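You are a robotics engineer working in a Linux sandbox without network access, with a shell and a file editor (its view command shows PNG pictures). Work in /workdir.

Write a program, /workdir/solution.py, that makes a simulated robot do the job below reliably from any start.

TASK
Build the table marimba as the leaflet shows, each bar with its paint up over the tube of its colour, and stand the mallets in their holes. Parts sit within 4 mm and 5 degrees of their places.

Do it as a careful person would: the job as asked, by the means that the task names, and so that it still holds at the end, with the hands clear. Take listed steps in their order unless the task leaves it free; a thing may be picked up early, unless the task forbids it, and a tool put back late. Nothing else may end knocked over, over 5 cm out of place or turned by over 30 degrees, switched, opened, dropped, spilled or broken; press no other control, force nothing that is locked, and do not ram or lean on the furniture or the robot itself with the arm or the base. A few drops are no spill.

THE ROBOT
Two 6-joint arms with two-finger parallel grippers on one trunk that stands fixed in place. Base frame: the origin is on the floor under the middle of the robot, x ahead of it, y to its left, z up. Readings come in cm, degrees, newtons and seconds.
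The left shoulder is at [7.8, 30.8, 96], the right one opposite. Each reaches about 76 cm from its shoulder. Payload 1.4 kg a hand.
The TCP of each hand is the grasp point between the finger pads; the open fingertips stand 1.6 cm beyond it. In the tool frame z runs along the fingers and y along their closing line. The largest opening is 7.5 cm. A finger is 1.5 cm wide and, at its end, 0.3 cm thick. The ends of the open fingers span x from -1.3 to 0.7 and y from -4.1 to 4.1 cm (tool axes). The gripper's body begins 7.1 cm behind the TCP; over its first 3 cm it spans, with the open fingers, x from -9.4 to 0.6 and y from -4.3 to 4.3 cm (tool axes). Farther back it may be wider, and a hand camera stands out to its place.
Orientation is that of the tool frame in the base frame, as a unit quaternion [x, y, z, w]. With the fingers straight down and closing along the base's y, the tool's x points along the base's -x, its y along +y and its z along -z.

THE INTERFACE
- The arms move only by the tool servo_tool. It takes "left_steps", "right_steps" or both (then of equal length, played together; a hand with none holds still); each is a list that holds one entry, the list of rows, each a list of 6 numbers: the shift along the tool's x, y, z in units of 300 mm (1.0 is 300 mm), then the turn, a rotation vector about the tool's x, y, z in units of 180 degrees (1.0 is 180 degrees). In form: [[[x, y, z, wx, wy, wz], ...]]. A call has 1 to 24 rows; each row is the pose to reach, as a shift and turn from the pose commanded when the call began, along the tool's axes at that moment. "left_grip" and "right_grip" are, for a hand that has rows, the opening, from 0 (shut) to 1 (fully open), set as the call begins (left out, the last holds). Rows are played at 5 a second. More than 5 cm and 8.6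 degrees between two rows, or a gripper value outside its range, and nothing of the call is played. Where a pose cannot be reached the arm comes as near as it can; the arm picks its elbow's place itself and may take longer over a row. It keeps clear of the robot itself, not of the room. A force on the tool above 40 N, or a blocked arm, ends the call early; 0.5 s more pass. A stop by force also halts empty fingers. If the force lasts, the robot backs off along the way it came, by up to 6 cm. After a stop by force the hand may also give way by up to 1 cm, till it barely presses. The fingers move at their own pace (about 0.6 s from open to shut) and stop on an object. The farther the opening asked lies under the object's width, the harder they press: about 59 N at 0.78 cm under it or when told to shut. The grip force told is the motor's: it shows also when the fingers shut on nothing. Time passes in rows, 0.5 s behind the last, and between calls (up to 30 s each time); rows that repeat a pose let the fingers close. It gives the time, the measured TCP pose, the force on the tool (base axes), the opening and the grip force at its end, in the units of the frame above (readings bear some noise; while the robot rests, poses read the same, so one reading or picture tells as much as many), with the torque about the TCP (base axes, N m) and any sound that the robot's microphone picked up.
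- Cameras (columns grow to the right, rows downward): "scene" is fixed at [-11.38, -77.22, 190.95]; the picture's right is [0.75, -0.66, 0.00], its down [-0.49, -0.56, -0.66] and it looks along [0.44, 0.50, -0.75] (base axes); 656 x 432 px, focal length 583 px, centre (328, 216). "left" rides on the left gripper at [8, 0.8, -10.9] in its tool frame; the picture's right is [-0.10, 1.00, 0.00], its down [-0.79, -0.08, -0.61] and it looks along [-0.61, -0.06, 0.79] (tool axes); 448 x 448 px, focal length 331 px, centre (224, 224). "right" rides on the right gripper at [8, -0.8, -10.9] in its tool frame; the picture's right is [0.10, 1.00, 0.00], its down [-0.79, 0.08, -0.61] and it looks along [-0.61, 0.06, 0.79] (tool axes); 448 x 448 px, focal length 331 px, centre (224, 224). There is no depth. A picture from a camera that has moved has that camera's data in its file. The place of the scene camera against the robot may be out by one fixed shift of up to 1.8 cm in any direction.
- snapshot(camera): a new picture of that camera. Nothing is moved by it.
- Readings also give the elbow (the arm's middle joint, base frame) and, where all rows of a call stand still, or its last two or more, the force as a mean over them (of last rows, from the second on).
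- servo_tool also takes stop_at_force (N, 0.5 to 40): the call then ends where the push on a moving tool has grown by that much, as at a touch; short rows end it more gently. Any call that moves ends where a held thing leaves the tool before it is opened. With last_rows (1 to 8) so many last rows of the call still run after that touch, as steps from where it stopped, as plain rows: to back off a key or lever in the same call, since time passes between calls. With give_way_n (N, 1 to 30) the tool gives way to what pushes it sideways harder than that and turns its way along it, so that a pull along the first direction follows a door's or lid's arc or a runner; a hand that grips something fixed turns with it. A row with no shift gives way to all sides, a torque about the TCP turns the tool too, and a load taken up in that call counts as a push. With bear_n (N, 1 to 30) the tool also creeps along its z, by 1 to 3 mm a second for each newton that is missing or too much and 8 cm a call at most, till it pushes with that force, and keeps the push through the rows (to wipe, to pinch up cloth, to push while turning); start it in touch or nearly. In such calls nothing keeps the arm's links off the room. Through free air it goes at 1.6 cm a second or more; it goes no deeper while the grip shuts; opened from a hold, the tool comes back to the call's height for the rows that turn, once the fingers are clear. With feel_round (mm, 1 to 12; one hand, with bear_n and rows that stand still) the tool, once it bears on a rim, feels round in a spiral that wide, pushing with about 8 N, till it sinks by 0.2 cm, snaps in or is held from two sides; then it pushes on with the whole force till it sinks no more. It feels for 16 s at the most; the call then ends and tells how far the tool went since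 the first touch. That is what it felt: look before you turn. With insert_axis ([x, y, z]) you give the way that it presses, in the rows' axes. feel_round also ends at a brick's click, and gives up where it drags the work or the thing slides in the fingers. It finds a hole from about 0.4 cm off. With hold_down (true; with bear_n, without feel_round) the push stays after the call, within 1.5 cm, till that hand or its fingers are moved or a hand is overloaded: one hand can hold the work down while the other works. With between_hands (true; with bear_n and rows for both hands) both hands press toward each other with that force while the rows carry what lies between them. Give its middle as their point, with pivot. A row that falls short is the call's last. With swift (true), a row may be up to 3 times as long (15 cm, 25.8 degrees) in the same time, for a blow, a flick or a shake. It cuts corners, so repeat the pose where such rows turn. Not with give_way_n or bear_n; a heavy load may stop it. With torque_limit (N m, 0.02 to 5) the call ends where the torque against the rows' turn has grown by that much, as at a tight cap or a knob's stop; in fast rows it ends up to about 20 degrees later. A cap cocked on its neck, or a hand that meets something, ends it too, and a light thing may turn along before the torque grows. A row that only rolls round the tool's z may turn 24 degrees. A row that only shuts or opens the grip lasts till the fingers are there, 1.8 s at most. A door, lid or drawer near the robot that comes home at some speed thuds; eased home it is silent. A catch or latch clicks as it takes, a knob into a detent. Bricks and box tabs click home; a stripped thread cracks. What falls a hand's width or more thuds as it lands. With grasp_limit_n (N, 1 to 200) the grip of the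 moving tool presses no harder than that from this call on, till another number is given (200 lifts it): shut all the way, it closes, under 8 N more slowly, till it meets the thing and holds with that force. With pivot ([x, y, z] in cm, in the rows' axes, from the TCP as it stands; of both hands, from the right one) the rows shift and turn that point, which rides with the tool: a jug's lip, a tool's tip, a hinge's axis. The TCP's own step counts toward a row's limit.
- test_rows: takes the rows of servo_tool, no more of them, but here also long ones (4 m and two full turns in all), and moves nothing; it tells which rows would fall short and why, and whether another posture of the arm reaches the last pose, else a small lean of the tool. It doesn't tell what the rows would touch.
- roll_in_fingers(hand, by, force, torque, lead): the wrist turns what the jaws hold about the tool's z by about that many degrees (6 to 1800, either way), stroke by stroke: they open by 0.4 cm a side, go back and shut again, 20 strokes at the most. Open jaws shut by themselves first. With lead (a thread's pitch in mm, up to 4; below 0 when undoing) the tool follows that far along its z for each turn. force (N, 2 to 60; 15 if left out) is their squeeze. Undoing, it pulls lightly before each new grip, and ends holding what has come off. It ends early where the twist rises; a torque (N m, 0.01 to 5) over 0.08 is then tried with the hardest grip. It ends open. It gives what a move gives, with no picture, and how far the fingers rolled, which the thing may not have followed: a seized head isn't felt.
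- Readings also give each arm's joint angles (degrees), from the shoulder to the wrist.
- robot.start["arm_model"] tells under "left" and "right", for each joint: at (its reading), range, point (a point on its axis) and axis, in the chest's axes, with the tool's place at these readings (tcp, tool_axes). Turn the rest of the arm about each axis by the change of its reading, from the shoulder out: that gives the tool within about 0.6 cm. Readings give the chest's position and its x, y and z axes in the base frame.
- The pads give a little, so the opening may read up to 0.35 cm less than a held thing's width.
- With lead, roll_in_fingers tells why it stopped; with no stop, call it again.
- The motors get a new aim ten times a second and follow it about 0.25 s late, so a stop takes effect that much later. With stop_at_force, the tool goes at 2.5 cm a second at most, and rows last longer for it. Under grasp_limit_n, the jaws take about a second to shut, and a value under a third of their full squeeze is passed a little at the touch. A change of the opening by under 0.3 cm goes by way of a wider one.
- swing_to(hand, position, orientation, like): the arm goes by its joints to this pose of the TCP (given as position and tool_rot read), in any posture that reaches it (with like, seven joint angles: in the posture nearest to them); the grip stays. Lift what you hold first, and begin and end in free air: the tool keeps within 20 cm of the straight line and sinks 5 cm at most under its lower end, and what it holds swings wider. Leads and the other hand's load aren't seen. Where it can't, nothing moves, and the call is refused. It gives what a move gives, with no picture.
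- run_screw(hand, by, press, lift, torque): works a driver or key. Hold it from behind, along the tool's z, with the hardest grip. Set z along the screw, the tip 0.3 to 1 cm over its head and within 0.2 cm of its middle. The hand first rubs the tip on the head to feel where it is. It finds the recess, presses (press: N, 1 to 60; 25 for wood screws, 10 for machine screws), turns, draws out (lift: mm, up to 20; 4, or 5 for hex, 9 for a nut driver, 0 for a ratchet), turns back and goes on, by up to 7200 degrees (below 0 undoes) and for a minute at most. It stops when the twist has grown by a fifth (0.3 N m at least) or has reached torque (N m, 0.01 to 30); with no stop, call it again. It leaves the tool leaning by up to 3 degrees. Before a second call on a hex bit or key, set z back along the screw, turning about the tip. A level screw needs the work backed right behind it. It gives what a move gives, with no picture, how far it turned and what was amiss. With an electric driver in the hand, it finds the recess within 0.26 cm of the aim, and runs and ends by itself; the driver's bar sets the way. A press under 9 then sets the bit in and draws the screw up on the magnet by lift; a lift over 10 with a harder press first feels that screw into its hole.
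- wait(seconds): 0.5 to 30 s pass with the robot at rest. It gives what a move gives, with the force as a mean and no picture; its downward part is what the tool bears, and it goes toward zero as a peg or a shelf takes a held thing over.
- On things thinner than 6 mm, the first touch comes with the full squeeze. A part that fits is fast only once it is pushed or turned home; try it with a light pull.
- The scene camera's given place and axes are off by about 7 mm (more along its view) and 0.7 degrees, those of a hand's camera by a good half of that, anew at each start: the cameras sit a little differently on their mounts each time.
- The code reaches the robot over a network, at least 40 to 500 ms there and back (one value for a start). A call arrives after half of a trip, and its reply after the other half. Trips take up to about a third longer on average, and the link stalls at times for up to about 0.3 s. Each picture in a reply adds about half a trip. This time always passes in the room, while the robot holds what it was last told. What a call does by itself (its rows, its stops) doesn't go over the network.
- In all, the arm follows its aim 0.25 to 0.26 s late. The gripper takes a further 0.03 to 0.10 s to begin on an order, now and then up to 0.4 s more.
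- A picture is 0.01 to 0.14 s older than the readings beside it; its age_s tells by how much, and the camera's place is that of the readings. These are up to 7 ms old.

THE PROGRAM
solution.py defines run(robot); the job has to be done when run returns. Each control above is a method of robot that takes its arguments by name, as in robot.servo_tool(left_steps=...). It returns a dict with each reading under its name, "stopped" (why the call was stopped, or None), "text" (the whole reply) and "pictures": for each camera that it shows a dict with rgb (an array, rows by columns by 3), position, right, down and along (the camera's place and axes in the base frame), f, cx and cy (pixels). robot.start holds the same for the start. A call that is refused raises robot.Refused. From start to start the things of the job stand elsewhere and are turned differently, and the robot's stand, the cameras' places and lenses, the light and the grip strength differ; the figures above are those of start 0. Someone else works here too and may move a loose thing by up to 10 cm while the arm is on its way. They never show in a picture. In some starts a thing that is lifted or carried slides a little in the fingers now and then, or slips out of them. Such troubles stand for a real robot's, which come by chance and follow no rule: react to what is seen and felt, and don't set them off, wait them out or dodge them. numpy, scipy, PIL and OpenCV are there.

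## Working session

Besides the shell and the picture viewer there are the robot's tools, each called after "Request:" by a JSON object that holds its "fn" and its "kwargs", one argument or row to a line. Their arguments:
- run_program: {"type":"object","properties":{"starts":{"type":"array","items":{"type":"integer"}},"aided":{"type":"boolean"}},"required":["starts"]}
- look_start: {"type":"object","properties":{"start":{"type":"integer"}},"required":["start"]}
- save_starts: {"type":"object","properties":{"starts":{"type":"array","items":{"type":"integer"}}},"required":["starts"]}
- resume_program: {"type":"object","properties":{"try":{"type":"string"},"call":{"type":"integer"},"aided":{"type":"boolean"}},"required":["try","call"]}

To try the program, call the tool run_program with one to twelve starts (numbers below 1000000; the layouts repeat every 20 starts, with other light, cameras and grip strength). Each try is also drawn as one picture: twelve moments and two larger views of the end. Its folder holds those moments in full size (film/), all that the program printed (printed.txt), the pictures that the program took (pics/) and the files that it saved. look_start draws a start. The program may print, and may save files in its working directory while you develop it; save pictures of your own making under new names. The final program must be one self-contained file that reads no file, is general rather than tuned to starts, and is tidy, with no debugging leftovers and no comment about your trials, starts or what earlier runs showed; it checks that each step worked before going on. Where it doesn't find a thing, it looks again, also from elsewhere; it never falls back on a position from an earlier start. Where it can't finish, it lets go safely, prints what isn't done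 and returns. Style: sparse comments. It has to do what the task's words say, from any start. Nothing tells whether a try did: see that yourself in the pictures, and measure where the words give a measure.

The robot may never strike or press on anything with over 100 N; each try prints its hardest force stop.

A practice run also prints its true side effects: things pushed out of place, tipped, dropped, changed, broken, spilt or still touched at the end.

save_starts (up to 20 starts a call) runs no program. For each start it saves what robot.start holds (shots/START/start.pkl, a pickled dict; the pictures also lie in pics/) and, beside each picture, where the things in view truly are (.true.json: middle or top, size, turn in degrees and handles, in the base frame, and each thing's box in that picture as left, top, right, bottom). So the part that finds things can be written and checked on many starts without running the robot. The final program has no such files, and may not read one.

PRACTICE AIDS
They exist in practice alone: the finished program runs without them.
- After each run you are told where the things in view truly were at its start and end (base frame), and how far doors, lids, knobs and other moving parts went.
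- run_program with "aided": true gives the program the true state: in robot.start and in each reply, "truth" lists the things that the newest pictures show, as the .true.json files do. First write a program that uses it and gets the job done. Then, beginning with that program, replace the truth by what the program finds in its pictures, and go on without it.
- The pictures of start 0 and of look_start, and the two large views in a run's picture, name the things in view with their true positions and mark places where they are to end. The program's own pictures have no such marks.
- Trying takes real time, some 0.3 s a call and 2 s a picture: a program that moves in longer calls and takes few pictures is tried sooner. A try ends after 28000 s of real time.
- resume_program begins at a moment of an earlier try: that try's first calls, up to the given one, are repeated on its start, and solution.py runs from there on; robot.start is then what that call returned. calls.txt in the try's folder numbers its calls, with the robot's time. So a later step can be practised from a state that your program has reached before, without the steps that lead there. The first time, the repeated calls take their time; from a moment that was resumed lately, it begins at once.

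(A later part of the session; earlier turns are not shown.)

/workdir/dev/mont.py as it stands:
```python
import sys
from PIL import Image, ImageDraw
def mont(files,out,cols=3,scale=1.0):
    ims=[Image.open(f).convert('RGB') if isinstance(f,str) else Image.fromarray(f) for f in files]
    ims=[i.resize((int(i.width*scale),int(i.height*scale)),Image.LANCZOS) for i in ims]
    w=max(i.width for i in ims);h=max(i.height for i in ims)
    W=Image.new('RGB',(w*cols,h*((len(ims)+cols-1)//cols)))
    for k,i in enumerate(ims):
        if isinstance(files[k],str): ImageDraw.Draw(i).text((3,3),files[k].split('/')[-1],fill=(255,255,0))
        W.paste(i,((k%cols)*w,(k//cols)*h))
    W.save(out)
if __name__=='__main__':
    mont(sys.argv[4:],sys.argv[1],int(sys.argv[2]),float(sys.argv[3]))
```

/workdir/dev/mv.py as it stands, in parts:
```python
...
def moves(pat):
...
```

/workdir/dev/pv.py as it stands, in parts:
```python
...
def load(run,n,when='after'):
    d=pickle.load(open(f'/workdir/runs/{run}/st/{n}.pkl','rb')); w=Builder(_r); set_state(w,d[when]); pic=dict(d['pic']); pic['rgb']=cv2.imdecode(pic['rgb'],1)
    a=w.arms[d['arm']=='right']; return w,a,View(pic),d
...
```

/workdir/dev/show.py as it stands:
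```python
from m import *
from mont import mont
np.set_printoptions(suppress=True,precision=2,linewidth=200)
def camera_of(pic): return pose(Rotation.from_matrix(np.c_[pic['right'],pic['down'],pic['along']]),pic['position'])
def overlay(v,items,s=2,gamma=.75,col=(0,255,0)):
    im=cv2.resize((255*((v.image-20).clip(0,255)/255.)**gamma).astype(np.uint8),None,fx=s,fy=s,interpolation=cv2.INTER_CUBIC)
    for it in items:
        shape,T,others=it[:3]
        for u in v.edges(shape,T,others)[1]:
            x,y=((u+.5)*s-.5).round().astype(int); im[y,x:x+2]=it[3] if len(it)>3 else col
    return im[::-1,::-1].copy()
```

View /workdir/runs/024_start115/film.png

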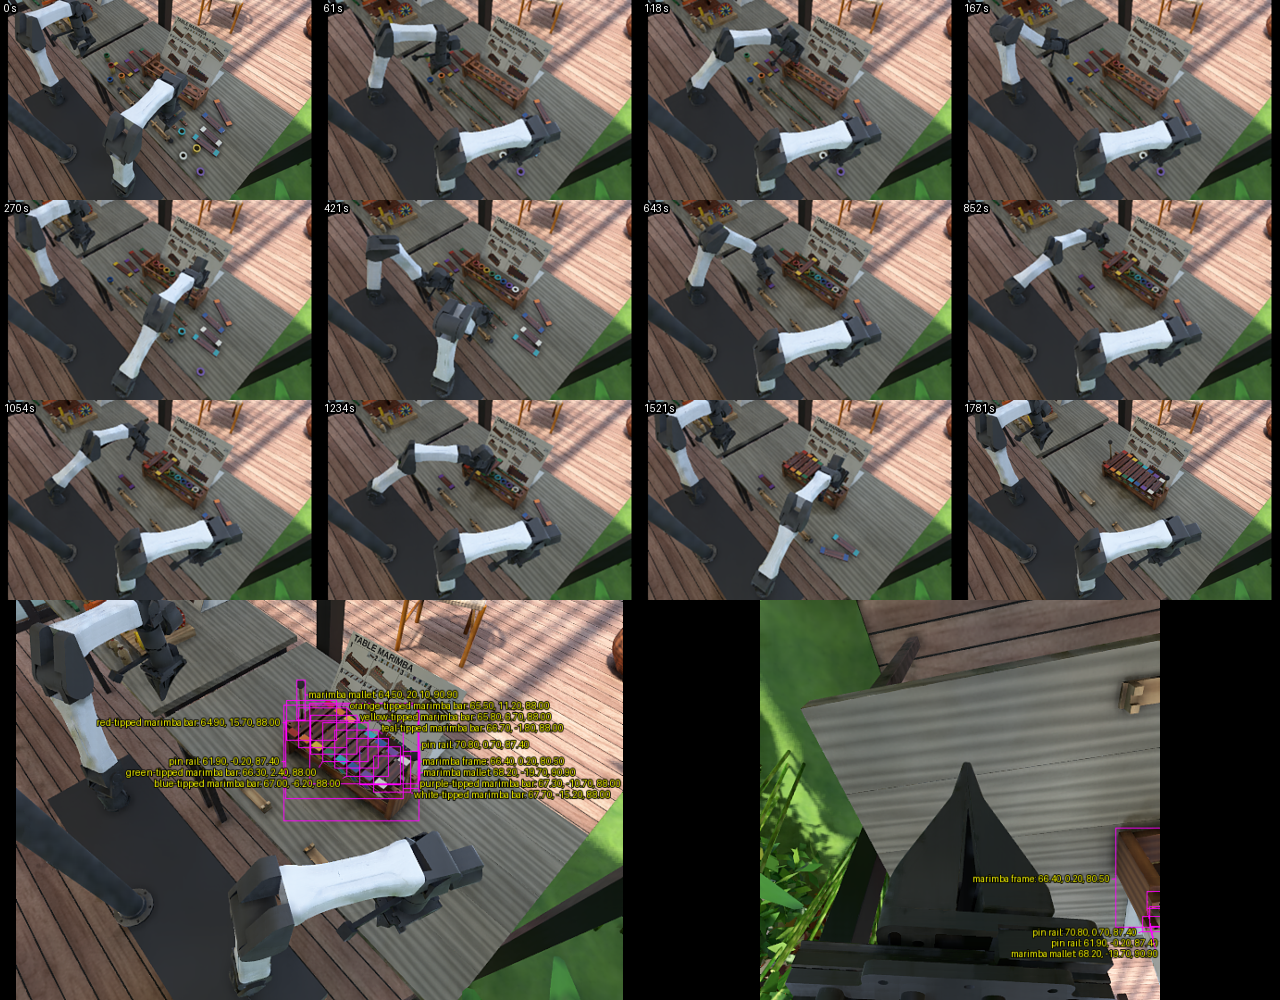

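```bash
cd /workdir/dev; sed -n '/^\[44[0-9] /,/^\[660 /p' ../runs/024_start115/log.txt | grep -E 'DRAG|TROUBLE|>>|SET_DOWN|FIT_IN|SEARCH' | cut -c1-300
```

```text
[449 t=712] DRAG green bar at [71.09 33.78 74.44] yaw 93 score 0.17 n 7 push -1.3 tilt 37 q [   8.   77.   28.   41.  -15. -110.] -> [66.76 31.47] 143
[458 t=737] SEARCH green bar
[460 t=742] DRAG green bar at [70.78 33.74 74.5 ] yaw 95 score 0.29 n 7 push -1.3 tilt 45 q [ 8. 78. 23. 34. 10. 41.] -> [66.54 31.26] 145
[464 t=754] TROUBLE the left arm cannot reach that far ['drag:1763', 'glide:1129']
[466 t=757] SEARCH green bar
[481 t=793] DRAG green bar at [70.82 33.71 74.5 ] yaw 96 score 0.29 n 7 push -1.3 tilt 45 q [  7.  78.  25.  33.  -3. -33.] -> [66.61 31.19] 146
[483 t=803] TROUBLE the green bar is not in sight ['drag:1762', 'watch:1481']
[485 t=807] SEARCH green bar
[500 t=843] DRAG green bar at [70.81 33.72 74.51] yaw 96 score 0.29 n 7 push -1.3 tilt 45 q [  7.  78.  25.  33.  -3. -33.] -> [66.59 31.21] 146
[508 t=865] SEARCH green bar
[510 t=868] DRAG green bar at [70.69 33.72 74.51] yaw 96 score 0.29 n 7 push -1.3 tilt 45 q [  7.  78.  24.  33.  -3. -33.] -> [66.48 31.19] 146
[518 t=889] SEARCH green bar
[520 t=891] DRAG green bar at [70.74 33.68 74.5 ] yaw 96 score 0.29 n 7 push -1.3 tilt 45 q [  7.  78.  24.  33.  -3. -33.] -> [66.54 31.13] 146
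[526 t=904]    >> stops so far: 1
[526 t=904]    >> stopped in row 1 (left hand): the arm was blocked (hand on something outside); the commanded pose is now the measured one
[526 t=904] TROUBLE an arm was stopped on its way ['drag:1765', 'glide:1130', '_fo:1976', 'follow:1116']
[527 t=906]    >> stops so far: 1
[528 t=908]    >> stops so far: 1
[528 t=908] SEARCH green bar
[529 t=910]    >> stops so far: 1
[531 t=914]    >> stops so far: 1
[532 t=918]    >> stops so far: 1
[534 t=922]    >> stops so far: 1
[535 t=926]    >> stops so far: 1
[537 t=930]    >> stops so far: 1
[539 t=932]    >> stops so far: 1
[541 t=938]    >> stops so far: 1
[543 t=943]    >> stops so far: 1
[545 t=948]    >> stops so far: 1
[547 t=954]    >> stops so far: 1
[549 t=959]    >> stops so far: 1
[551 t=964]    >> stops so far: 1
[552 t=969]    >> stops so far: 1
[554 t=975]    >> stops so far: 1
[555 t=980]    >> stops so far: 1
[557 t=987]    >> stops so far: 1
[558 t=991]    >> stops so far: 1
[560 t=995]    >> stops so far: 1
[562 t=1001]    >> stops so far: 1
[564 t=1005]    >> stops so far: 1
[565 t=1009]    >> stops so far: 1
[566 t=1009] DRAG green bar at [71.08 33.75 74.5 ] yaw -83 score 0.29 n 7 push -1.3 tilt 45 q [  7.  78.  23.  33.  -3. -33.] -> [66.93 31.12] 147
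[567 t=1019]    >> stops so far: 1
[568 t=1019] TROUBLE the green bar is not in sight ['drag:1762', 'watch:1481']
[569 t=1020]    >> stops so far: 1
[570 t=1022]    >> stops so far: 1
[570 t=1022] SEARCH green bar
[571 t=1024]    >> stops so far: 1
[573 t=1028]    >> stops so far: 1
[574 t=1032]    >> stops so far: 1
[576 t=1036]    >> stops so far: 1
[577 t=1040]    >> stops so far: 1
[579 t=1044]    >> stops so far: 1
[581 t=1050]    >> stops so far: 1
[582 t=1054]    >> stops so far: 1
[584 t=1057]    >> stops so far: 1
[585 t=1057] DRAG green bar at [71.09 33.77 74.51] yaw 97 score 0.29 n 7 push -1.3 tilt 45 q [  7.  78.  24.  33.  -3. -33.] -> [66.94 31.14] 147
[586 t=1067]    >> stops so far: 1
[587 t=1067] TROUBLE the left arm cannot reach that far ['drag:1763', 'glide:1129']
[588 t=1069]    >> stops so far: 1
[589 t=1071]    >> stops so far: 1
[589 t=1071] SEARCH green bar
[590 t=1073]    >> stops so far: 1
[591 t=1073] DRAG green bar at [70.99 33.8  74.5 ] yaw 97 score 0.29 n 7 push -1.3 tilt 45 q [  7.  78.  24.  33.  -3. -33.] -> [66.84 31.18] 147
[592 t=1081]    >> stops so far: 1
[594 t=1084]    >> stops so far: 1
[596 t=1085]    >> stops so far: 1
[597 t=1086]    >> stops so far: 2
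[597 t=1086]    >> stopped in row 1 (left hand): the arm was blocked (hand on something outside); the commanded pose is now the measured one
[597 t=1086] TROUBLE an arm was stopped on its way ['drag:1765', 'glide:1130', '_fo:1976', 'follow:1116']
[598 t=1088]    >> stops so far: 2
[599 t=1090]    >> stops so far: 2
[599 t=1090] SEARCH green bar
[600 t=1092]    >> stops so far: 2
[602 t=1096]    >> stops so far: 2
[603 t=1100]    >> stops so far: 2
[605 t=1104]    >> stops so far: 2
[606 t=1108]    >> stops so far: 2
[608 t=1112]    >> stops so far: 2
[610 t=1118]    >> stops so far: 2
[611 t=1122]    >> stops so far: 2
[613 t=1125]    >> stops so far: 2
[614 t=1125] DRAG green bar at [71.47 33.75 74.5 ] yaw 99 score 0.29 n 7 push -1.3 tilt 45 q [ 8. 79. 23. 35. 11. 41.] -> [67.41 30.99] 149
[615 t=1137]    >> stops so far: 2
[617 t=1139]    >> stops so far: 2
[619 t=1141]    >> stops so far: 2
[620 t=1143]    >> stops so far: 2
[621 t=1149]    >> stops so far: 2
[622 t=1151]    >> stops so far: 2
[622 t=1151] SEARCH green bar
[623 t=1154]    >> stops so far: 2
[624 t=1154] DRAG green bar at [71.61 33.79 74.49] yaw 101 score 0.28 n 7 push -1.3 tilt 41 q [10. 78. 24. 37.  9. 70.] -> [67.63 30.91] 151
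[625 t=1164]    >> stops so far: 2
[627 t=1168]    >> stops so far: 2
[629 t=1171]    >> stops so far: 2
[630 t=1173]    >> stops so far: 2
[631 t=1178]    >> stops so far: 2
[632 t=1180]    >> stops so far: 2
[632 t=1180] SEARCH green bar
[633 t=1185]    >> stops so far: 2
[634 t=1185] DRAG green bar at [71.5  33.78 74.49] yaw 102 score 0.29 n 7 push -1.3 tilt 45 q [  7.  79.  23.  34.  -3. -33.] -> [67.56 30.85] 152
[635 t=1194]    >> stops so far: 2
[637 t=1196]    >> stops so far: 2
[639 t=1199]    >> stops so far: 2
[640 t=1200]    >> stops so far: 2
[641 t=1205]    >> stops so far: 2
[642 t=1208]    >> stops so far: 2
[642 t=1208] SEARCH green bar
[643 t=1210]    >> stops so far: 2
[644 t=1210] FIT_IN green bar at [67.84 31.38 74.49] left score 0.36 tilt 45 hold [ 5.   -0.    1.72] goal [65.03  3.18 87.52] yaw -174
[645 t=1214]    >> stops so far: 2
[647 t=1216]    >> stops so far: 2
[649 t=1218]    >> stops so far: 2
[651 t=1220]    >> stops so far: 2
[652 t=1221]    >> stops so far: 2
[653 t=1223]    >> stops so far: 2
[655 t=1232]    >> stops so far: 2
[657 t=1234]    >> stops so far: 2
[659 t=1236]    >> stops so far: 2
```

```bash
cd /workdir/dev; for s in 113 114 117; do echo == $s; sed -n '/FIT_IN mallet/,$p' ../runs/024_start$s/log.txt | grep -E 'TROUBLE|>>|SET_DOWN|FIT_IN|SEARCH|RESULT|DEEP|DOWN|WIGGLE|UNSEEN|LOOK_OVER' | cut -c1-200; done
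```

```text
== 113
[782 t=1253] FIT_IN mallet at [ 37.15 -13.76  76.52] right score 0.92 tilt 64 hold [-0.45  0.   -2.78] goal [ 67.57 -22.32  90.75] yaw 22
[804 t=1294]   DOWN mallet 0 [ 0.09  0.   -0.52] [array([1.1, 0.2, 0.7])]
[805 t=1297]   DEEP [ 0.11  0.05 -0.01] [array([ 2. , -0.3,  0.1])]
[808 t=1300] RESULT mallet [ 0.02 -0.02  0.01  0.22  0.04  0.  ]
[808 t=1300] FIT_IN mallet at [38.47 16.48 76.53] left score 0.85 tilt 64 hold [-0.45  0.   -2.78] goal [59.2  16.74 90.84] yaw -18
[830 t=1337]   DOWN mallet 0 [ 0.18 -0.06 -0.03] [array([-1.2, -0.6,  3. ])]
[832 t=1341]   WIGGLE mallet 0 [ 0.32 -0.1  -0.01] [array([ 1.2, -0.3,  0.8])]
[841 t=1350]   DOWN mallet 1 [ 0.02 -0.01 -0.23] [array([-0.6, -0.2,  2.4])]
[843 t=1354]   WIGGLE mallet 1 [-0.13  0.15 -1.23] [array([ 2.3, -1. , -1. ])]
[844 t=1356]   DEEP [-0.04  0.01 -0.07] [array([-0.1,  0.7,  2.9])]
[847 t=1360] RESULT mallet [ 0.01  0.05  0.39 -0.26  0.37 -0.  ]
[851 t=1370] SEARCH mallet
[857 t=1383] FIT_IN mallet at [59.22 16.86 90.82] left score 1.18 tilt 64 hold [-0.42  0.15 -2.78] goal [59.3  16.84 90.82] yaw 2
[868 t=1406] TROUBLE the mallet is not between the fingers ['fit_in:1618', 'take:1532', 'inspect:1487', '<genexpr>:1487', 'inspect_hand:1491']
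[870 t=1409] SEARCH mallet
[876 t=1420] LOOK_OVER 
== 114
[674 t=1102] FIT_IN mallet at [37.18 -5.79 76.43] left score 0.88 tilt 89 hold [-0.5   0.   -2.99] goal [65.08 18.7  90.74] yaw -66
[696 t=1142]   DOWN mallet 0 [-0.05  0.15 -0.65] [array([0.9, 0. , 0.9])]
[697 t=1145]   DEEP [ 0.08 -0.02 -0.  ] [array([-1.6,  0.4,  2. ])]
[700 t=1149] RESULT mallet [-0.    0.    0.47  0.34 -0.75 -0.  ]
[704 t=1161] SEARCH mallet
[710 t=1179] FIT_IN mallet at [65.14 18.95 90.74] left score 1.17 tilt 64 hold [-0.42  0.15 -2.78] goal [65.13 18.85 90.74] yaw 4
[730 t=1208]   DOWN mallet 0 [-0.   -0.02 -0.36] [array([ 1.1, -1.4,  1. ])]
[732 t=1212]   WIGGLE mallet 0 [ 0.02  0.03 -0.92] [array([ 3.2, -1.2, -0.7])]
[733 t=1214]   DEEP [ 0.16 -0.06  1.21] [array([-3.6,  0.3,  4.4])]
[736 t=1218] RESULT mallet [ 0.01 -0.01  0.    0.42 -0.16 -0.  ]
[736 t=1218] FIT_IN mallet at [37.76 15.55 76.47] left score 0.42 tilt 84 hold [-0.5   0.    0.05] goal [ 61.22 -20.99  90.74] yaw -36
[751 t=1258] TROUBLE the frame is not in sight ['fit_in:1620', 'expect_frame:1557']
[760 t=1282] SEARCH frame
[767 t=1300] SEARCH mallet
[774 t=1314] FIT_IN mallet at [37.62 15.67 76.82] right score 0.52 tilt 94 hold [-0.5   0.   -3.03] goal [ 61.2  -20.93  90.77] yaw 64
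[796 t=1360]   DOWN mallet 0 [-0.06 -0.06 -0.63] [array([-0.8,  0.2,  1.1])]
[797 t=1363]   DEEP [ 0.01 -0.07 -0.11] [array([-1.6, -0.4,  0.9])]
[800 t=1367] RESULT mallet [-0.02  0.18 -0.36 -1.59  0.33  0.  ]
[800 t=1367] LOOK_OVER 
== 117
[689 t=1119] FIT_IN mallet at [38.22 -6.83 76.32] left score 0.94 tilt 89 hold [-0.5   0.   -2.99] goal [61.66 22.02 90.61] yaw -52
[711 t=1158]   DOWN mallet 0 [-0.03  0.1  -0.58] [array([-0.4,  0.3, -0.3])]
[712 t=1161]   DEEP [-0.01  0.03 -0.09] [array([-0.5,  0. ,  0.4])]
[715 t=1164] RESULT mallet [ 0.01  0.01  0.05 -0.13  0.27  0.  ]
[715 t=1164] FIT_IN mallet at [38.83 14.02 76.33] right score 0.38 tilt 94 hold [-0.49  0.09 -3.03] goal [ 67.01 -17.58  90.57] yaw 78
[737 t=1205]   DOWN mallet 0 [-0.06 -0.12 -0.62] [array([-1.6,  1.4,  1. ])]
[738 t=1208]   DEEP [ 0.06 -0.06 -0.02] [array([-0.3,  0.1,  0.3])]
[741 t=1211] RESULT mallet [-0.03  0.06  0.45 -0.74 -1.02  0.01]
[742 t=1217] SEARCH mallet
[747 t=1230] TROUBLE no way to mount the mallet
[747 t=1230] SEARCH mallet
[758 t=1261] LOOK_OVER 
```

```bash
cd /workdir/dev; sed -n '/^\[449 /,/^\[527 /p' ../runs/024_start115/log.txt | grep -vE 'stops so far|LOCATE' | cut -c1-260 | awk '/DRAG/{d=1} /SEARCH/{d=0} d' | head -70; grep -n "MALLET_" src/b_shapes.py | head -3
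```

```text
[449 t=712] DRAG green bar at [71.09 33.78 74.44] yaw 93 score 0.17 n 7 push -1.3 tilt 37 q [   8.   77.   28.   41.  -15. -110.] -> [66.76 31.47] 143
[451 t=725] mv left n=24 to [72.54 39.58 79.91] err [-0.03  0.22 -0.29] dq [ 0.21  0.48 -0.4   0.1  -0.04 -0.16] last [-0.    2.73 -2.33 -0.4   0.    0.  ] F [ 0.  -0.7 -1.2] w 0.0 
[452 t=725] PIC 192 left at [72.41 39.77 79.49] corr [-0.08 -0.14  0.06 -0.02  0.01  0.01] 0.1s +green bar 128 e0.87 c1.0/1.0/6 s2
[453 t=727] mv left n=4 to [72.83 39.79 77.8 ] err [0.21 0.1  0.34] dq [ 0.03 -0.74  1.37 -1.66  0.14 -0.  ] last [ 0.01  0.77 -0.76 -0.   -0.06 -0.08] F [-2.6 -0.2  0.4] w 0.0 
[454 t=727] PIC 193 left at [72.97 39.87 78.19] corr [-0.08  0.01 -0.08 -0.01 -0.01  0.02] 0.1s +green bar 95 e0.77 c1.0/1.0/6 s2
[455 t=729] mv left n=5 to [72.87 39.83 76.39] err [-0.04  0.01  0.27] dq [ 0.02 -0.67  0.8  -0.23  0.   -0.13] last [-0.    0.43 -0.33  0.04 -0.01  0.  ] F [-2.8 -0.3  0.9] w 0.0 
[456 t=731] mv left n=2 to [72.86 39.83 76.39] err [-0.11  0.04  0.04] dq [ 0.11 -0.33  0.47  0.04 -0.24  0.02] last [-0.01  0.3  -0.32  0.07 -0.    0.07] F [-2.8 -1.2  1.3] w 0.0 
[457 t=735] mv left n=18 to [63.01 37.19 76.37] err [-0.38 -0.05 -0.57] dq [ 0.05  0.55 -0.82  2.03 -0.18  0.12] last [-0.31 -0.8   1.68 -0.95  0.17  0.26] F [ 1.7  1.4 -0.8] w 0.0 
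[458 t=737] mv left n=6 to [62.91 37.12 80.35] err [-0.01 -0.09  0.16] dq [-0.15 -0.19 -0.23  0.61  0.2  -0.  ] last [ 0.   -1.03 -0.24  1.27  0.    0.  ] F [ 0.1  0.1 -0.1] w 0.0 
[460 t=742] DRAG green bar at [70.78 33.74 74.5 ] yaw 95 score 0.29 n 7 push -1.3 tilt 45 q [ 8. 78. 23. 34. 10. 41.] -> [66.54 31.26] 145
[461 t=751] mv left n=10 to [72.26 39.9  79.95] err [-0.26  0.   -0.55] dq [ 0.1   0.36  0.08  0.34 -0.26  0.05] last [ 0.35  1.04 -0.83 -1.51  0.58  2.24] F [-2.7  0.  -0.1] w 0.0 
[462 t=751] PIC 195 left at [71.81 39.81 79.53] corr [ 0.05  0.   -0.23 -0.06  0.11  0.07] 0.1s +green bar 141 e0.86 c1.0/1.0/9 s5
[463 t=754] mv left n=5 to [72.72 40.1  77.93] err [0.11 0.06 0.12] dq [ 0.01 -0.1   0.15 -0.39  0.13  0.26] last [ 0.01  0.9  -1.21  0.15  0.02 -0.05] F [-3.7 -1.7  0.1] w 0.0 
[464 t=754] PIC 196 left at [72.45 40.14 78.09] corr [ 0.1   0.23 -0.3   0.15 -0.1  -0.05] 0.1s +green bar 152 e0.85 c0.9/0.9/9 s25
[464 t=754] TROUBLE the left arm cannot reach that far ['drag:1763', 'glide:1129']
[464 t=754] RECOVER 
[466 t=757] mv left n=3 to [72.34 40.22 80.46] err [-2.06 -0.17 -2.72] dq [ 0.18 -1.86  7.45 -0.75 -0.23 -0.07] last [-0.   -0.35 -1.31  1.66  0.    0.  ] F [-16.1  -2.6  -0.7] w 0.99 
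[481 t=793] DRAG green bar at [70.82 33.71 74.5 ] yaw 96 score 0.29 n 7 push -1.3 tilt 45 q [  7.  78.  25.  33.  -3. -33.] -> [66.61 31.19] 146
[482 t=803] mv left n=5 to [72.16 40.02 80.08] err [ 0.12  0.02 -0.18] dq [ 0.    0.15  0.36 -0.91  0.05  0.15] last [-0.66  2.4  -3.71 -0.24  2.84 -0.21] F [-4.1 -0.2  0.7] w 0.0 
[483 t=803] PIC 203 left at [72.16 40.03 79.73] corr [-0. -0. -0. -0. -0.  0.] 0.1s -green bar 222 e0.32 c0.1/-0.5/13 s7
[483 t=803] TROUBLE the green bar is not in sight ['drag:1762', 'watch:1481']
[483 t=803] RECOVER 
[485 t=807] mv left n=4 to [72.46 40.05 82.91] err [-0.14 -0.13 -0.2 ] dq [-0.13 -0.38  1.07 -0.44  0.14 -0.04] last [-0.   -0.22 -0.94  1.16  0.    0.  ] F [-1.7 -0.2 -0.8] w 1.0 
[500 t=843] DRAG green bar at [70.81 33.72 74.51] yaw 96 score 0.29 n 7 push -1.3 tilt 45 q [  7.  78.  25.  33.  -3. -33.] -> [66.59 31.21] 146
[501 t=852] mv left n=5 to [72.15 40.03 80.09] err [-0.35 -0.12 -0.99] dq [-0.07 -0.07  2.05 -1.33  0.06  0.14] last [-0.62  2.41 -3.77 -0.18  2.8  -0.27] F [-3.8 -0.3 -0.5] w 0.0 
[502 t=852] PIC 210 left at [72.16 39.95 79.99] corr [-0.05  0.02 -0.14  0.17  0.1  -0.09] 0.1s +green bar 220 e0.80 c1.0/1.0/13 s2
[503 t=855] mv left n=5 to [72.6  40.07 77.97] err [-0.11 -0.08 -0.03] dq [-0.04 -0.24  0.4   0.11 -0.07 -0.03] last [ 0.01  0.76 -0.87  0.14 -0.   -0.04] F [-3.6  0.   0.5] w 0.0 
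[504 t=855] PIC 211 left at [72.39 39.96 78.11] corr [ 0.08 -0.08 -0.14  0.08 -0.04  0.02] 0.1s +green bar 228 e0.78 c0.4/0.7/13 s8
[505 t=857] mv left n=4 to [72.74 40.1  76.57] err [ 0.98 -0.    1.83] dq [-0.13 -1.3   0.25 -1.93  0.11 -0.02] last [ 0.01  0.84 -1.01  0.15  0.04  0.02] F [-10.7  -1.2   5. ] w 0.0 
[506 t=858] mv left n=3 to [72.72 40.09 76.58] err [ 0.46 -0.08 -0.07] dq [-0.09  1.11 -1.51 -0.66 -0.1   0.02] last [ 0.04  0.38 -0.06  0.58 -0.04  0.01] F [3.3 0.2 3.5] w 0.0 
[507 t=863] mv left n=19 to [63.05 36.93 76.46] err [-0.15  0.03 -0.44] dq [-0.01  0.57 -0.44  0.67  0.13 -0.27] last [-0.35 -0.78  1.61 -0.84  0.25  0.24] F [1. 1. 0.] w 0.0 
[508 t=865] mv left n=6 to [62.91 36.88 80.55] err [-0.14 -0.09 -0.16] dq [-0.04  0.04  0.07  0.33 -0.18 -0.22] last [ 0.   -1.   -0.28  1.27 -0.    0.  ] F [ 0.6 -0.3 -1. ] w 0.0 
[510 t=868] DRAG green bar at [70.69 33.72 74.51] yaw 96 score 0.29 n 7 push -1.3 tilt 45 q [  7.  78.  24.  33.  -3. -33.] -> [66.48 31.19] 146
[511 t=876] mv left n=7 to [72.09 40.03 80.02] err [-0.01 -0.05 -0.34] dq [ 0.01  0.21  0.34 -0.53 -0.15  0.21] last [ 0.46  1.59 -1.28 -2.41 -0.22 -2.73] F [-4.8 -0.8  0.1] w 0.0 
[512 t=876] PIC 213 left at [71.93 39.96 79.8 ] corr [ 0.01 -0.05 -0.18  0.2   0.1  -0.06] 0.1s +green bar 224 e0.79 c0.9/1.0/13 s4
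[513 t=878] mv left n=5 to [72.45 40.09 77.96] err [0.29 0.22 0.22] dq [ 0.11  0.32 -0.69 -0.44  0.21  0.13] last [-0.    0.64 -0.63 -0.06  0.04 -0.04] F [-3.6 -0.1  0.6] w 0.0 
[514 t=878] PIC 214 left at [72.46 40.28 78.19] corr [ 0.13 -0.11 -0.17  0.09 -0.07 -0.01] 0.1s +green bar 218 e0.79 c0.3/0.6/13 s13
[515 t=880] mv left n=4 to [72.61 40.11 76.56] err [0.14 0.11 0.26] dq [ 0.14 -1.11  2.13 -1.82 -0.26 -0.06] last [-0.03  0.86 -1.09  0.37 -0.03 -0.03] F [-6.8 -0.5  4.2] w 0.0 
[516 t=882] mv left n=2 to [72.6  40.11 76.56] err [ 0.3   0.14 -0.05] dq [ 0.06  0.66 -0.76 -0.7   0.11 -0.02] last [-0.07  0.39 -0.75  0.76  0.12  0.03] F [3.  0.5 3. ] w 0.0 
[517 t=886] mv left n=19 to [63.07 36.91 76.46] err [-0.39 -0.13 -0.42] dq [-0.13  0.24 -0.22  1.32  0.08 -0.08] last [-0.35 -0.77  1.61 -0.84  0.25  0.25] F [ 1.4  0.8 -0.3] w 0.0 
[518 t=889] mv left n=6 to [62.79 36.84 80.55] err [-0.03 -0.04 -0.05] dq [ 0.02  0.11 -0.36  0.63 -0.22 -0.01] last [ 0.   -1.   -0.27  1.27  0.    0.  ] F [-0.9 -0.5 -1. ] w 0.0 
[520 t=891] DRAG green bar at [70.74 33.68 74.5 ] yaw 96 score 0.29 n 7 push -1.3 tilt 45 q [  7.  78.  24.  33.  -3. -33.] -> [66.54 31.13] 146
[521 t=899] mv left n=7 to [72.09 40.03 80.03] err [ 0.21 -0.19  0.12] dq [-0.2   0.39 -0.9   0.17  0.11  0.22] last [ 0.49  1.51 -1.14 -2.5  -0.24 -2.73] F [-3.8 -1.1  0.7] w 0.0 
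[522 t=899] PIC 216 left at [72.17 39.81 80.38] corr [-0.02 -0.03 -0.23  0.18  0.13 -0.04] 0.1s +green bar 219 e0.78 c1.0/1.0/13 s5
[523 t=901] mv left n=6 to [72.49 40.09 77.94] err [0.38 0.11 0.32] dq [ 0.05  0.9  -2.15  0.52  0.02 -0.04] last [ 0.02  0.52 -0.4  -0.12  0.01 -0.02] F [-5.4 -0.9  0.5] w 0.0 
[524 t=901] PIC 217 left at [72.43 40.09 77.96] corr [ 0.18 -0.22 -0.24  0.11 -0.12  0.02] 0.0s +green bar 227 e0.76 c0.3/0.7/13 s23
[525 t=904] mv left n=4 to [72.77 40.16 76.53] err [1.39 0.29 2.76] dq [ 0.06 -5.88  9.22 -9.14 -0.08 -0.82] last [-0.    1.22 -1.89  0.75  0.02 -0.  ] F [-23.7  -2.8   8.6] w 0.0 
[526 t=904]    >> stopped in row 1 (left hand): the arm was blocked (hand on something outside); the commanded pose is now the measured one
[526 t=904] mv left n=4 to [72.7  40.14 76.55] err [ 0.1   0.15 -1.18] dq [ 0.07 -2.08  8.1  -7.83 -0.07 -1.03] last [-0.01  1.2  -1.87  1.85  0.    0.17] F [ 3.3  0.7 -0.6] w 0.0 SHORT
[526 t=904] TROUBLE an arm was stopped on its way ['drag:1765', 'glide:1130', '_fo:1976', 'follow:1116']
[526 t=904] RECOVER 
13:MALLET_HALF, MALLET_HEAD, MALLET_LEVEL, MALLET_DEPTH = 9.4, 8.1, 2.3, 3.95
224:    s.rod(0.5, 0.4 - MALLET_HALF, MALLET_HEAD - 1.2, opaque=True)
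225:    s.probes.append([0, 0, -MALLET_HALF])
```

```bash
cd /workdir/dev; python pv.py 024_start115 192 195 203 204 210 216 217 218 -r 2>&1 | tail -3; python - <<'E'
import pickle,numpy as np
np.set_printoptions(suppress=True,precision=1,linewidth=200)
f=open('/workdir/runs/024_start115/moves.pkl','rb')
while True:
    try: r=pickle.load(f)
    except EOFError: break
    for n,d in r.items():
        if 460<=d['call']<=466 or 500<=d['call']<=507 or 520<=d['call']<=528: print(d['call'],n,'q0',d['q0'],'c0',d['c0'],'c',d['c'][-1],'q1',d['q1'],'F',d['F'])
E
grep -n -E "^ *(52[2-7]|46[3-6])\b" ../runs/024_start115/calls.txt | cut -c1-250
```

```text
216 0.1s +green bar 219 e0.79 c1.0/1.0/13 s5
217 0.0s +green bar 227 e0.75 c0.3/0.7/13 s23
218 0.1s -frame 69 e0.18 c0.0/0.0/0 s0 | -red bar 16 e0.30 c0.0/0.0/0 s3 | -green bar 207 e0.22 c-1.0/-1.0/16 s3 | -rail 36 e0.23 c-1.0/-1.0/3 s3
460 left q0 [ 1.1 55.2 37.6 61.9 -0.9 -1.6] c0 [ 0.8 56.  37.4 62.1 -0.3 -1.2] c [ 8.1 75.2 21.7 33.7 10.2 39.9] q1 [ 7.9 74.7 22.4 34.4  9.6 39.6] F [-2.7  0.  -0.1]
462 left q0 [ 7.9 74.5 22.8 34.3  9.6 39.8] c0 [ 8.1 75.3 21.6 33.8 10.2 39.9] c [ 8.3 80.7 15.6 34.9 10.1 39.1] q1 [ 8.  79.7 16.5 34.1  9.9 39.7] F [-3.7 -1.7  0.1]
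464 left q0 [ 8.  79.5 16.9 33.8  9.9 39.7] c0 [ 8.3 80.6 15.7 34.9 10.2 39.2] c [ 8.3 80.6 15.7 34.9 10.2 39.2] q1 [ 8.  80.6 15.5 34.9 10.2 39.7] F [-3.4 -1.3  1.1]
465 left q0 [ 8.  80.6 15.5 34.9 10.2 39.7] c0 [ 8.3 80.6 15.7 34.9 10.2 39.2] c [ 8.3 77.6 11.9 40.2 10.5 39.4] q1 [ 8.2 76.8 20.  39.   9.9 39.6] F [-16.1  -2.6  -0.7]
466 left q0 [ 8.2 76.8 20.  39.   9.9 39.6] c0 [ 8.3 77.1 13.5 39.6 10.5 39.2] c [ 2.5 52.  48.6 43.9 -0.9 -1.6] q1 [ 2.5 53.4 46.3 45.4 -0.4 -0.7] F [3.6 0.5 0.3]
500 left q0 [ 11.4  55.8  51.7  33.6 -24.1 -32. ] c0 [ 11.8  55.   51.4  33.7 -24.5 -32.8] c [  6.2  74.5  23.1  31.9  -3.  -34.3] q1 [  6.4  73.5  25.9  31.   -3.3 -33.9] F [-3.8 -0.3 -0.5]
502 left q0 [  6.4  73.4  24.9  31.   -3.3 -34. ] c0 [  6.2  74.6  23.4  31.7  -3.  -34.3] c [  6.2  78.9  19.4  31.9  -3.  -34.5] q1 [  6.4  77.8  20.5  31.6  -3.4 -34.3] F [-3.6  0.   0.5]
504 left q0 [  6.4  77.8  20.3  31.5  -3.3 -34.2] c0 [  6.2  78.9  19.5  31.9  -3.  -34.5] c [  6.1  82.5  15.4  32.4  -2.8 -33.7] q1 [  6.3  80.2  16.4  30.   -3.  -34.1] F [-10.7  -1.2   5. ]
505 left q0 [  6.3  80.2  16.4  30.   -3.  -34.1] c0 [  6.1  82.2  15.3  32.2  -2.7 -33.8] c [  7.   82.8  16.2  33.4  -3.6 -33.7] q1 [  6.7  82.4  15.   31.1  -3.3 -34. ] F [3.3 0.2 3.5]
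506 left q0 [  6.7  82.4  15.   31.1  -3.3 -34. ] c0 [  7.   82.8  16.2  33.4  -3.6 -33.7] c [  3.8  52.1  76.1   2.1  -1.3 -32. ] q1 [  4.1  53.2  75.1   2.   -1.4 -32.7] F [1. 1. 0.]
507 left q0 [  4.1  53.2  75.1   2.   -1.4 -32.7] c0 [  3.8  52.1  76.1   2.1  -1.3 -32. ] c [  3.8  46.   74.5   7.9  -2.  -32.1] q1 [  4.1  47.1  75.2   7.8  -1.8 -32.6] F [ 0.6 -0.3 -1. ]
520 left q0 [ 0.7 55.9 36.6 62.9 -0.6 -1.4] c0 [ 0.5 56.2 37.  62.4 -0.3 -1.2] c [  7.1  74.9  22.4  32.6  -3.8 -34.3] q1 [  6.7  74.4  22.1  33.2  -3.3 -33.8] F [-3.8 -1.1  0.7]
522 left q0 [  6.7  74.4  22.   33.2  -3.3 -33.8] c0 [  7.1  75.   22.2  32.6  -3.8 -34.2] c [  7.1  79.3  18.8  31.3  -2.9 -34.3] q1 [  6.9  79.3  17.4  32.3  -3.2 -34. ] F [-5.4 -0.9  0.5]
524 left q0 [  6.8  79.7  16.8  32.7  -3.1 -33.9] c0 [  7.1  79.4  18.5  31.4  -2.9 -34.3] c [  7.1  85.6   9.   35.7  -2.6 -34.2] q1 [  6.9  78.8  18.9  26.1  -3.1 -34.7] F [-23.7  -2.8   8.6]
525 left q0 [  6.9  78.8  18.9  26.1  -3.1 -34.7] c0 [  7.2  85.    9.4  35.5  -2.6 -34.4] c [  6.2  84.8  12.1  35.6  -2.7 -33.4] q1 [  6.9  81.2  20.5  26.1  -3.1 -34.9] F [ 3.3  0.7 -0.6]
526 left q0 [  6.9  81.2  20.5  26.1  -3.1 -34.9] c0 [  6.9  81.2  20.5  26.1  -3.1 -34.9] c [  6.9  81.2  20.5  26.1  -3.1 -34.9] q1 [  6.8  80.3  20.   26.6  -3.  -34.8] F [ 3.6  0.6 -0.3]
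527 left q0 [  6.8  80.3  20.   26.6  -3.  -34.8] c0 [  6.9  81.2  20.5  26.1  -3.1 -34.9] c [  6.5  76.2  18.6  30.8  -2.6 -34.5] q1 [  6.6  75.3  18.9  30.8  -2.8 -34.5] F [ 2.6  0.1 -0.2]
528 left q0 [  6.6  75.3  18.9  30.8  -2.8 -34.5] c0 [  6.7  73.1  21.7  29.2  -2.6 -34.4] c [ 2.8 51.3 49.6 43.4 -0.3 -1.2] q1 [ 2.9 51.9 48.3 44.1 -0.6 -2.1] F [ 1.9 -0.2 -0.2]
463:463 753.5 s servo_tool
464:464 753.8 s snapshot
465:465 755.5 s servo_tool
466:466 757.3 s servo_tool
522:522 899.0 s snapshot
523:523 901.4 s servo_tool
524:524 901.6 s snapshot
525:525 903.6 s servo_tool
526:526 904.5 s servo_tool
527:527 906.0 s servo_tool
```

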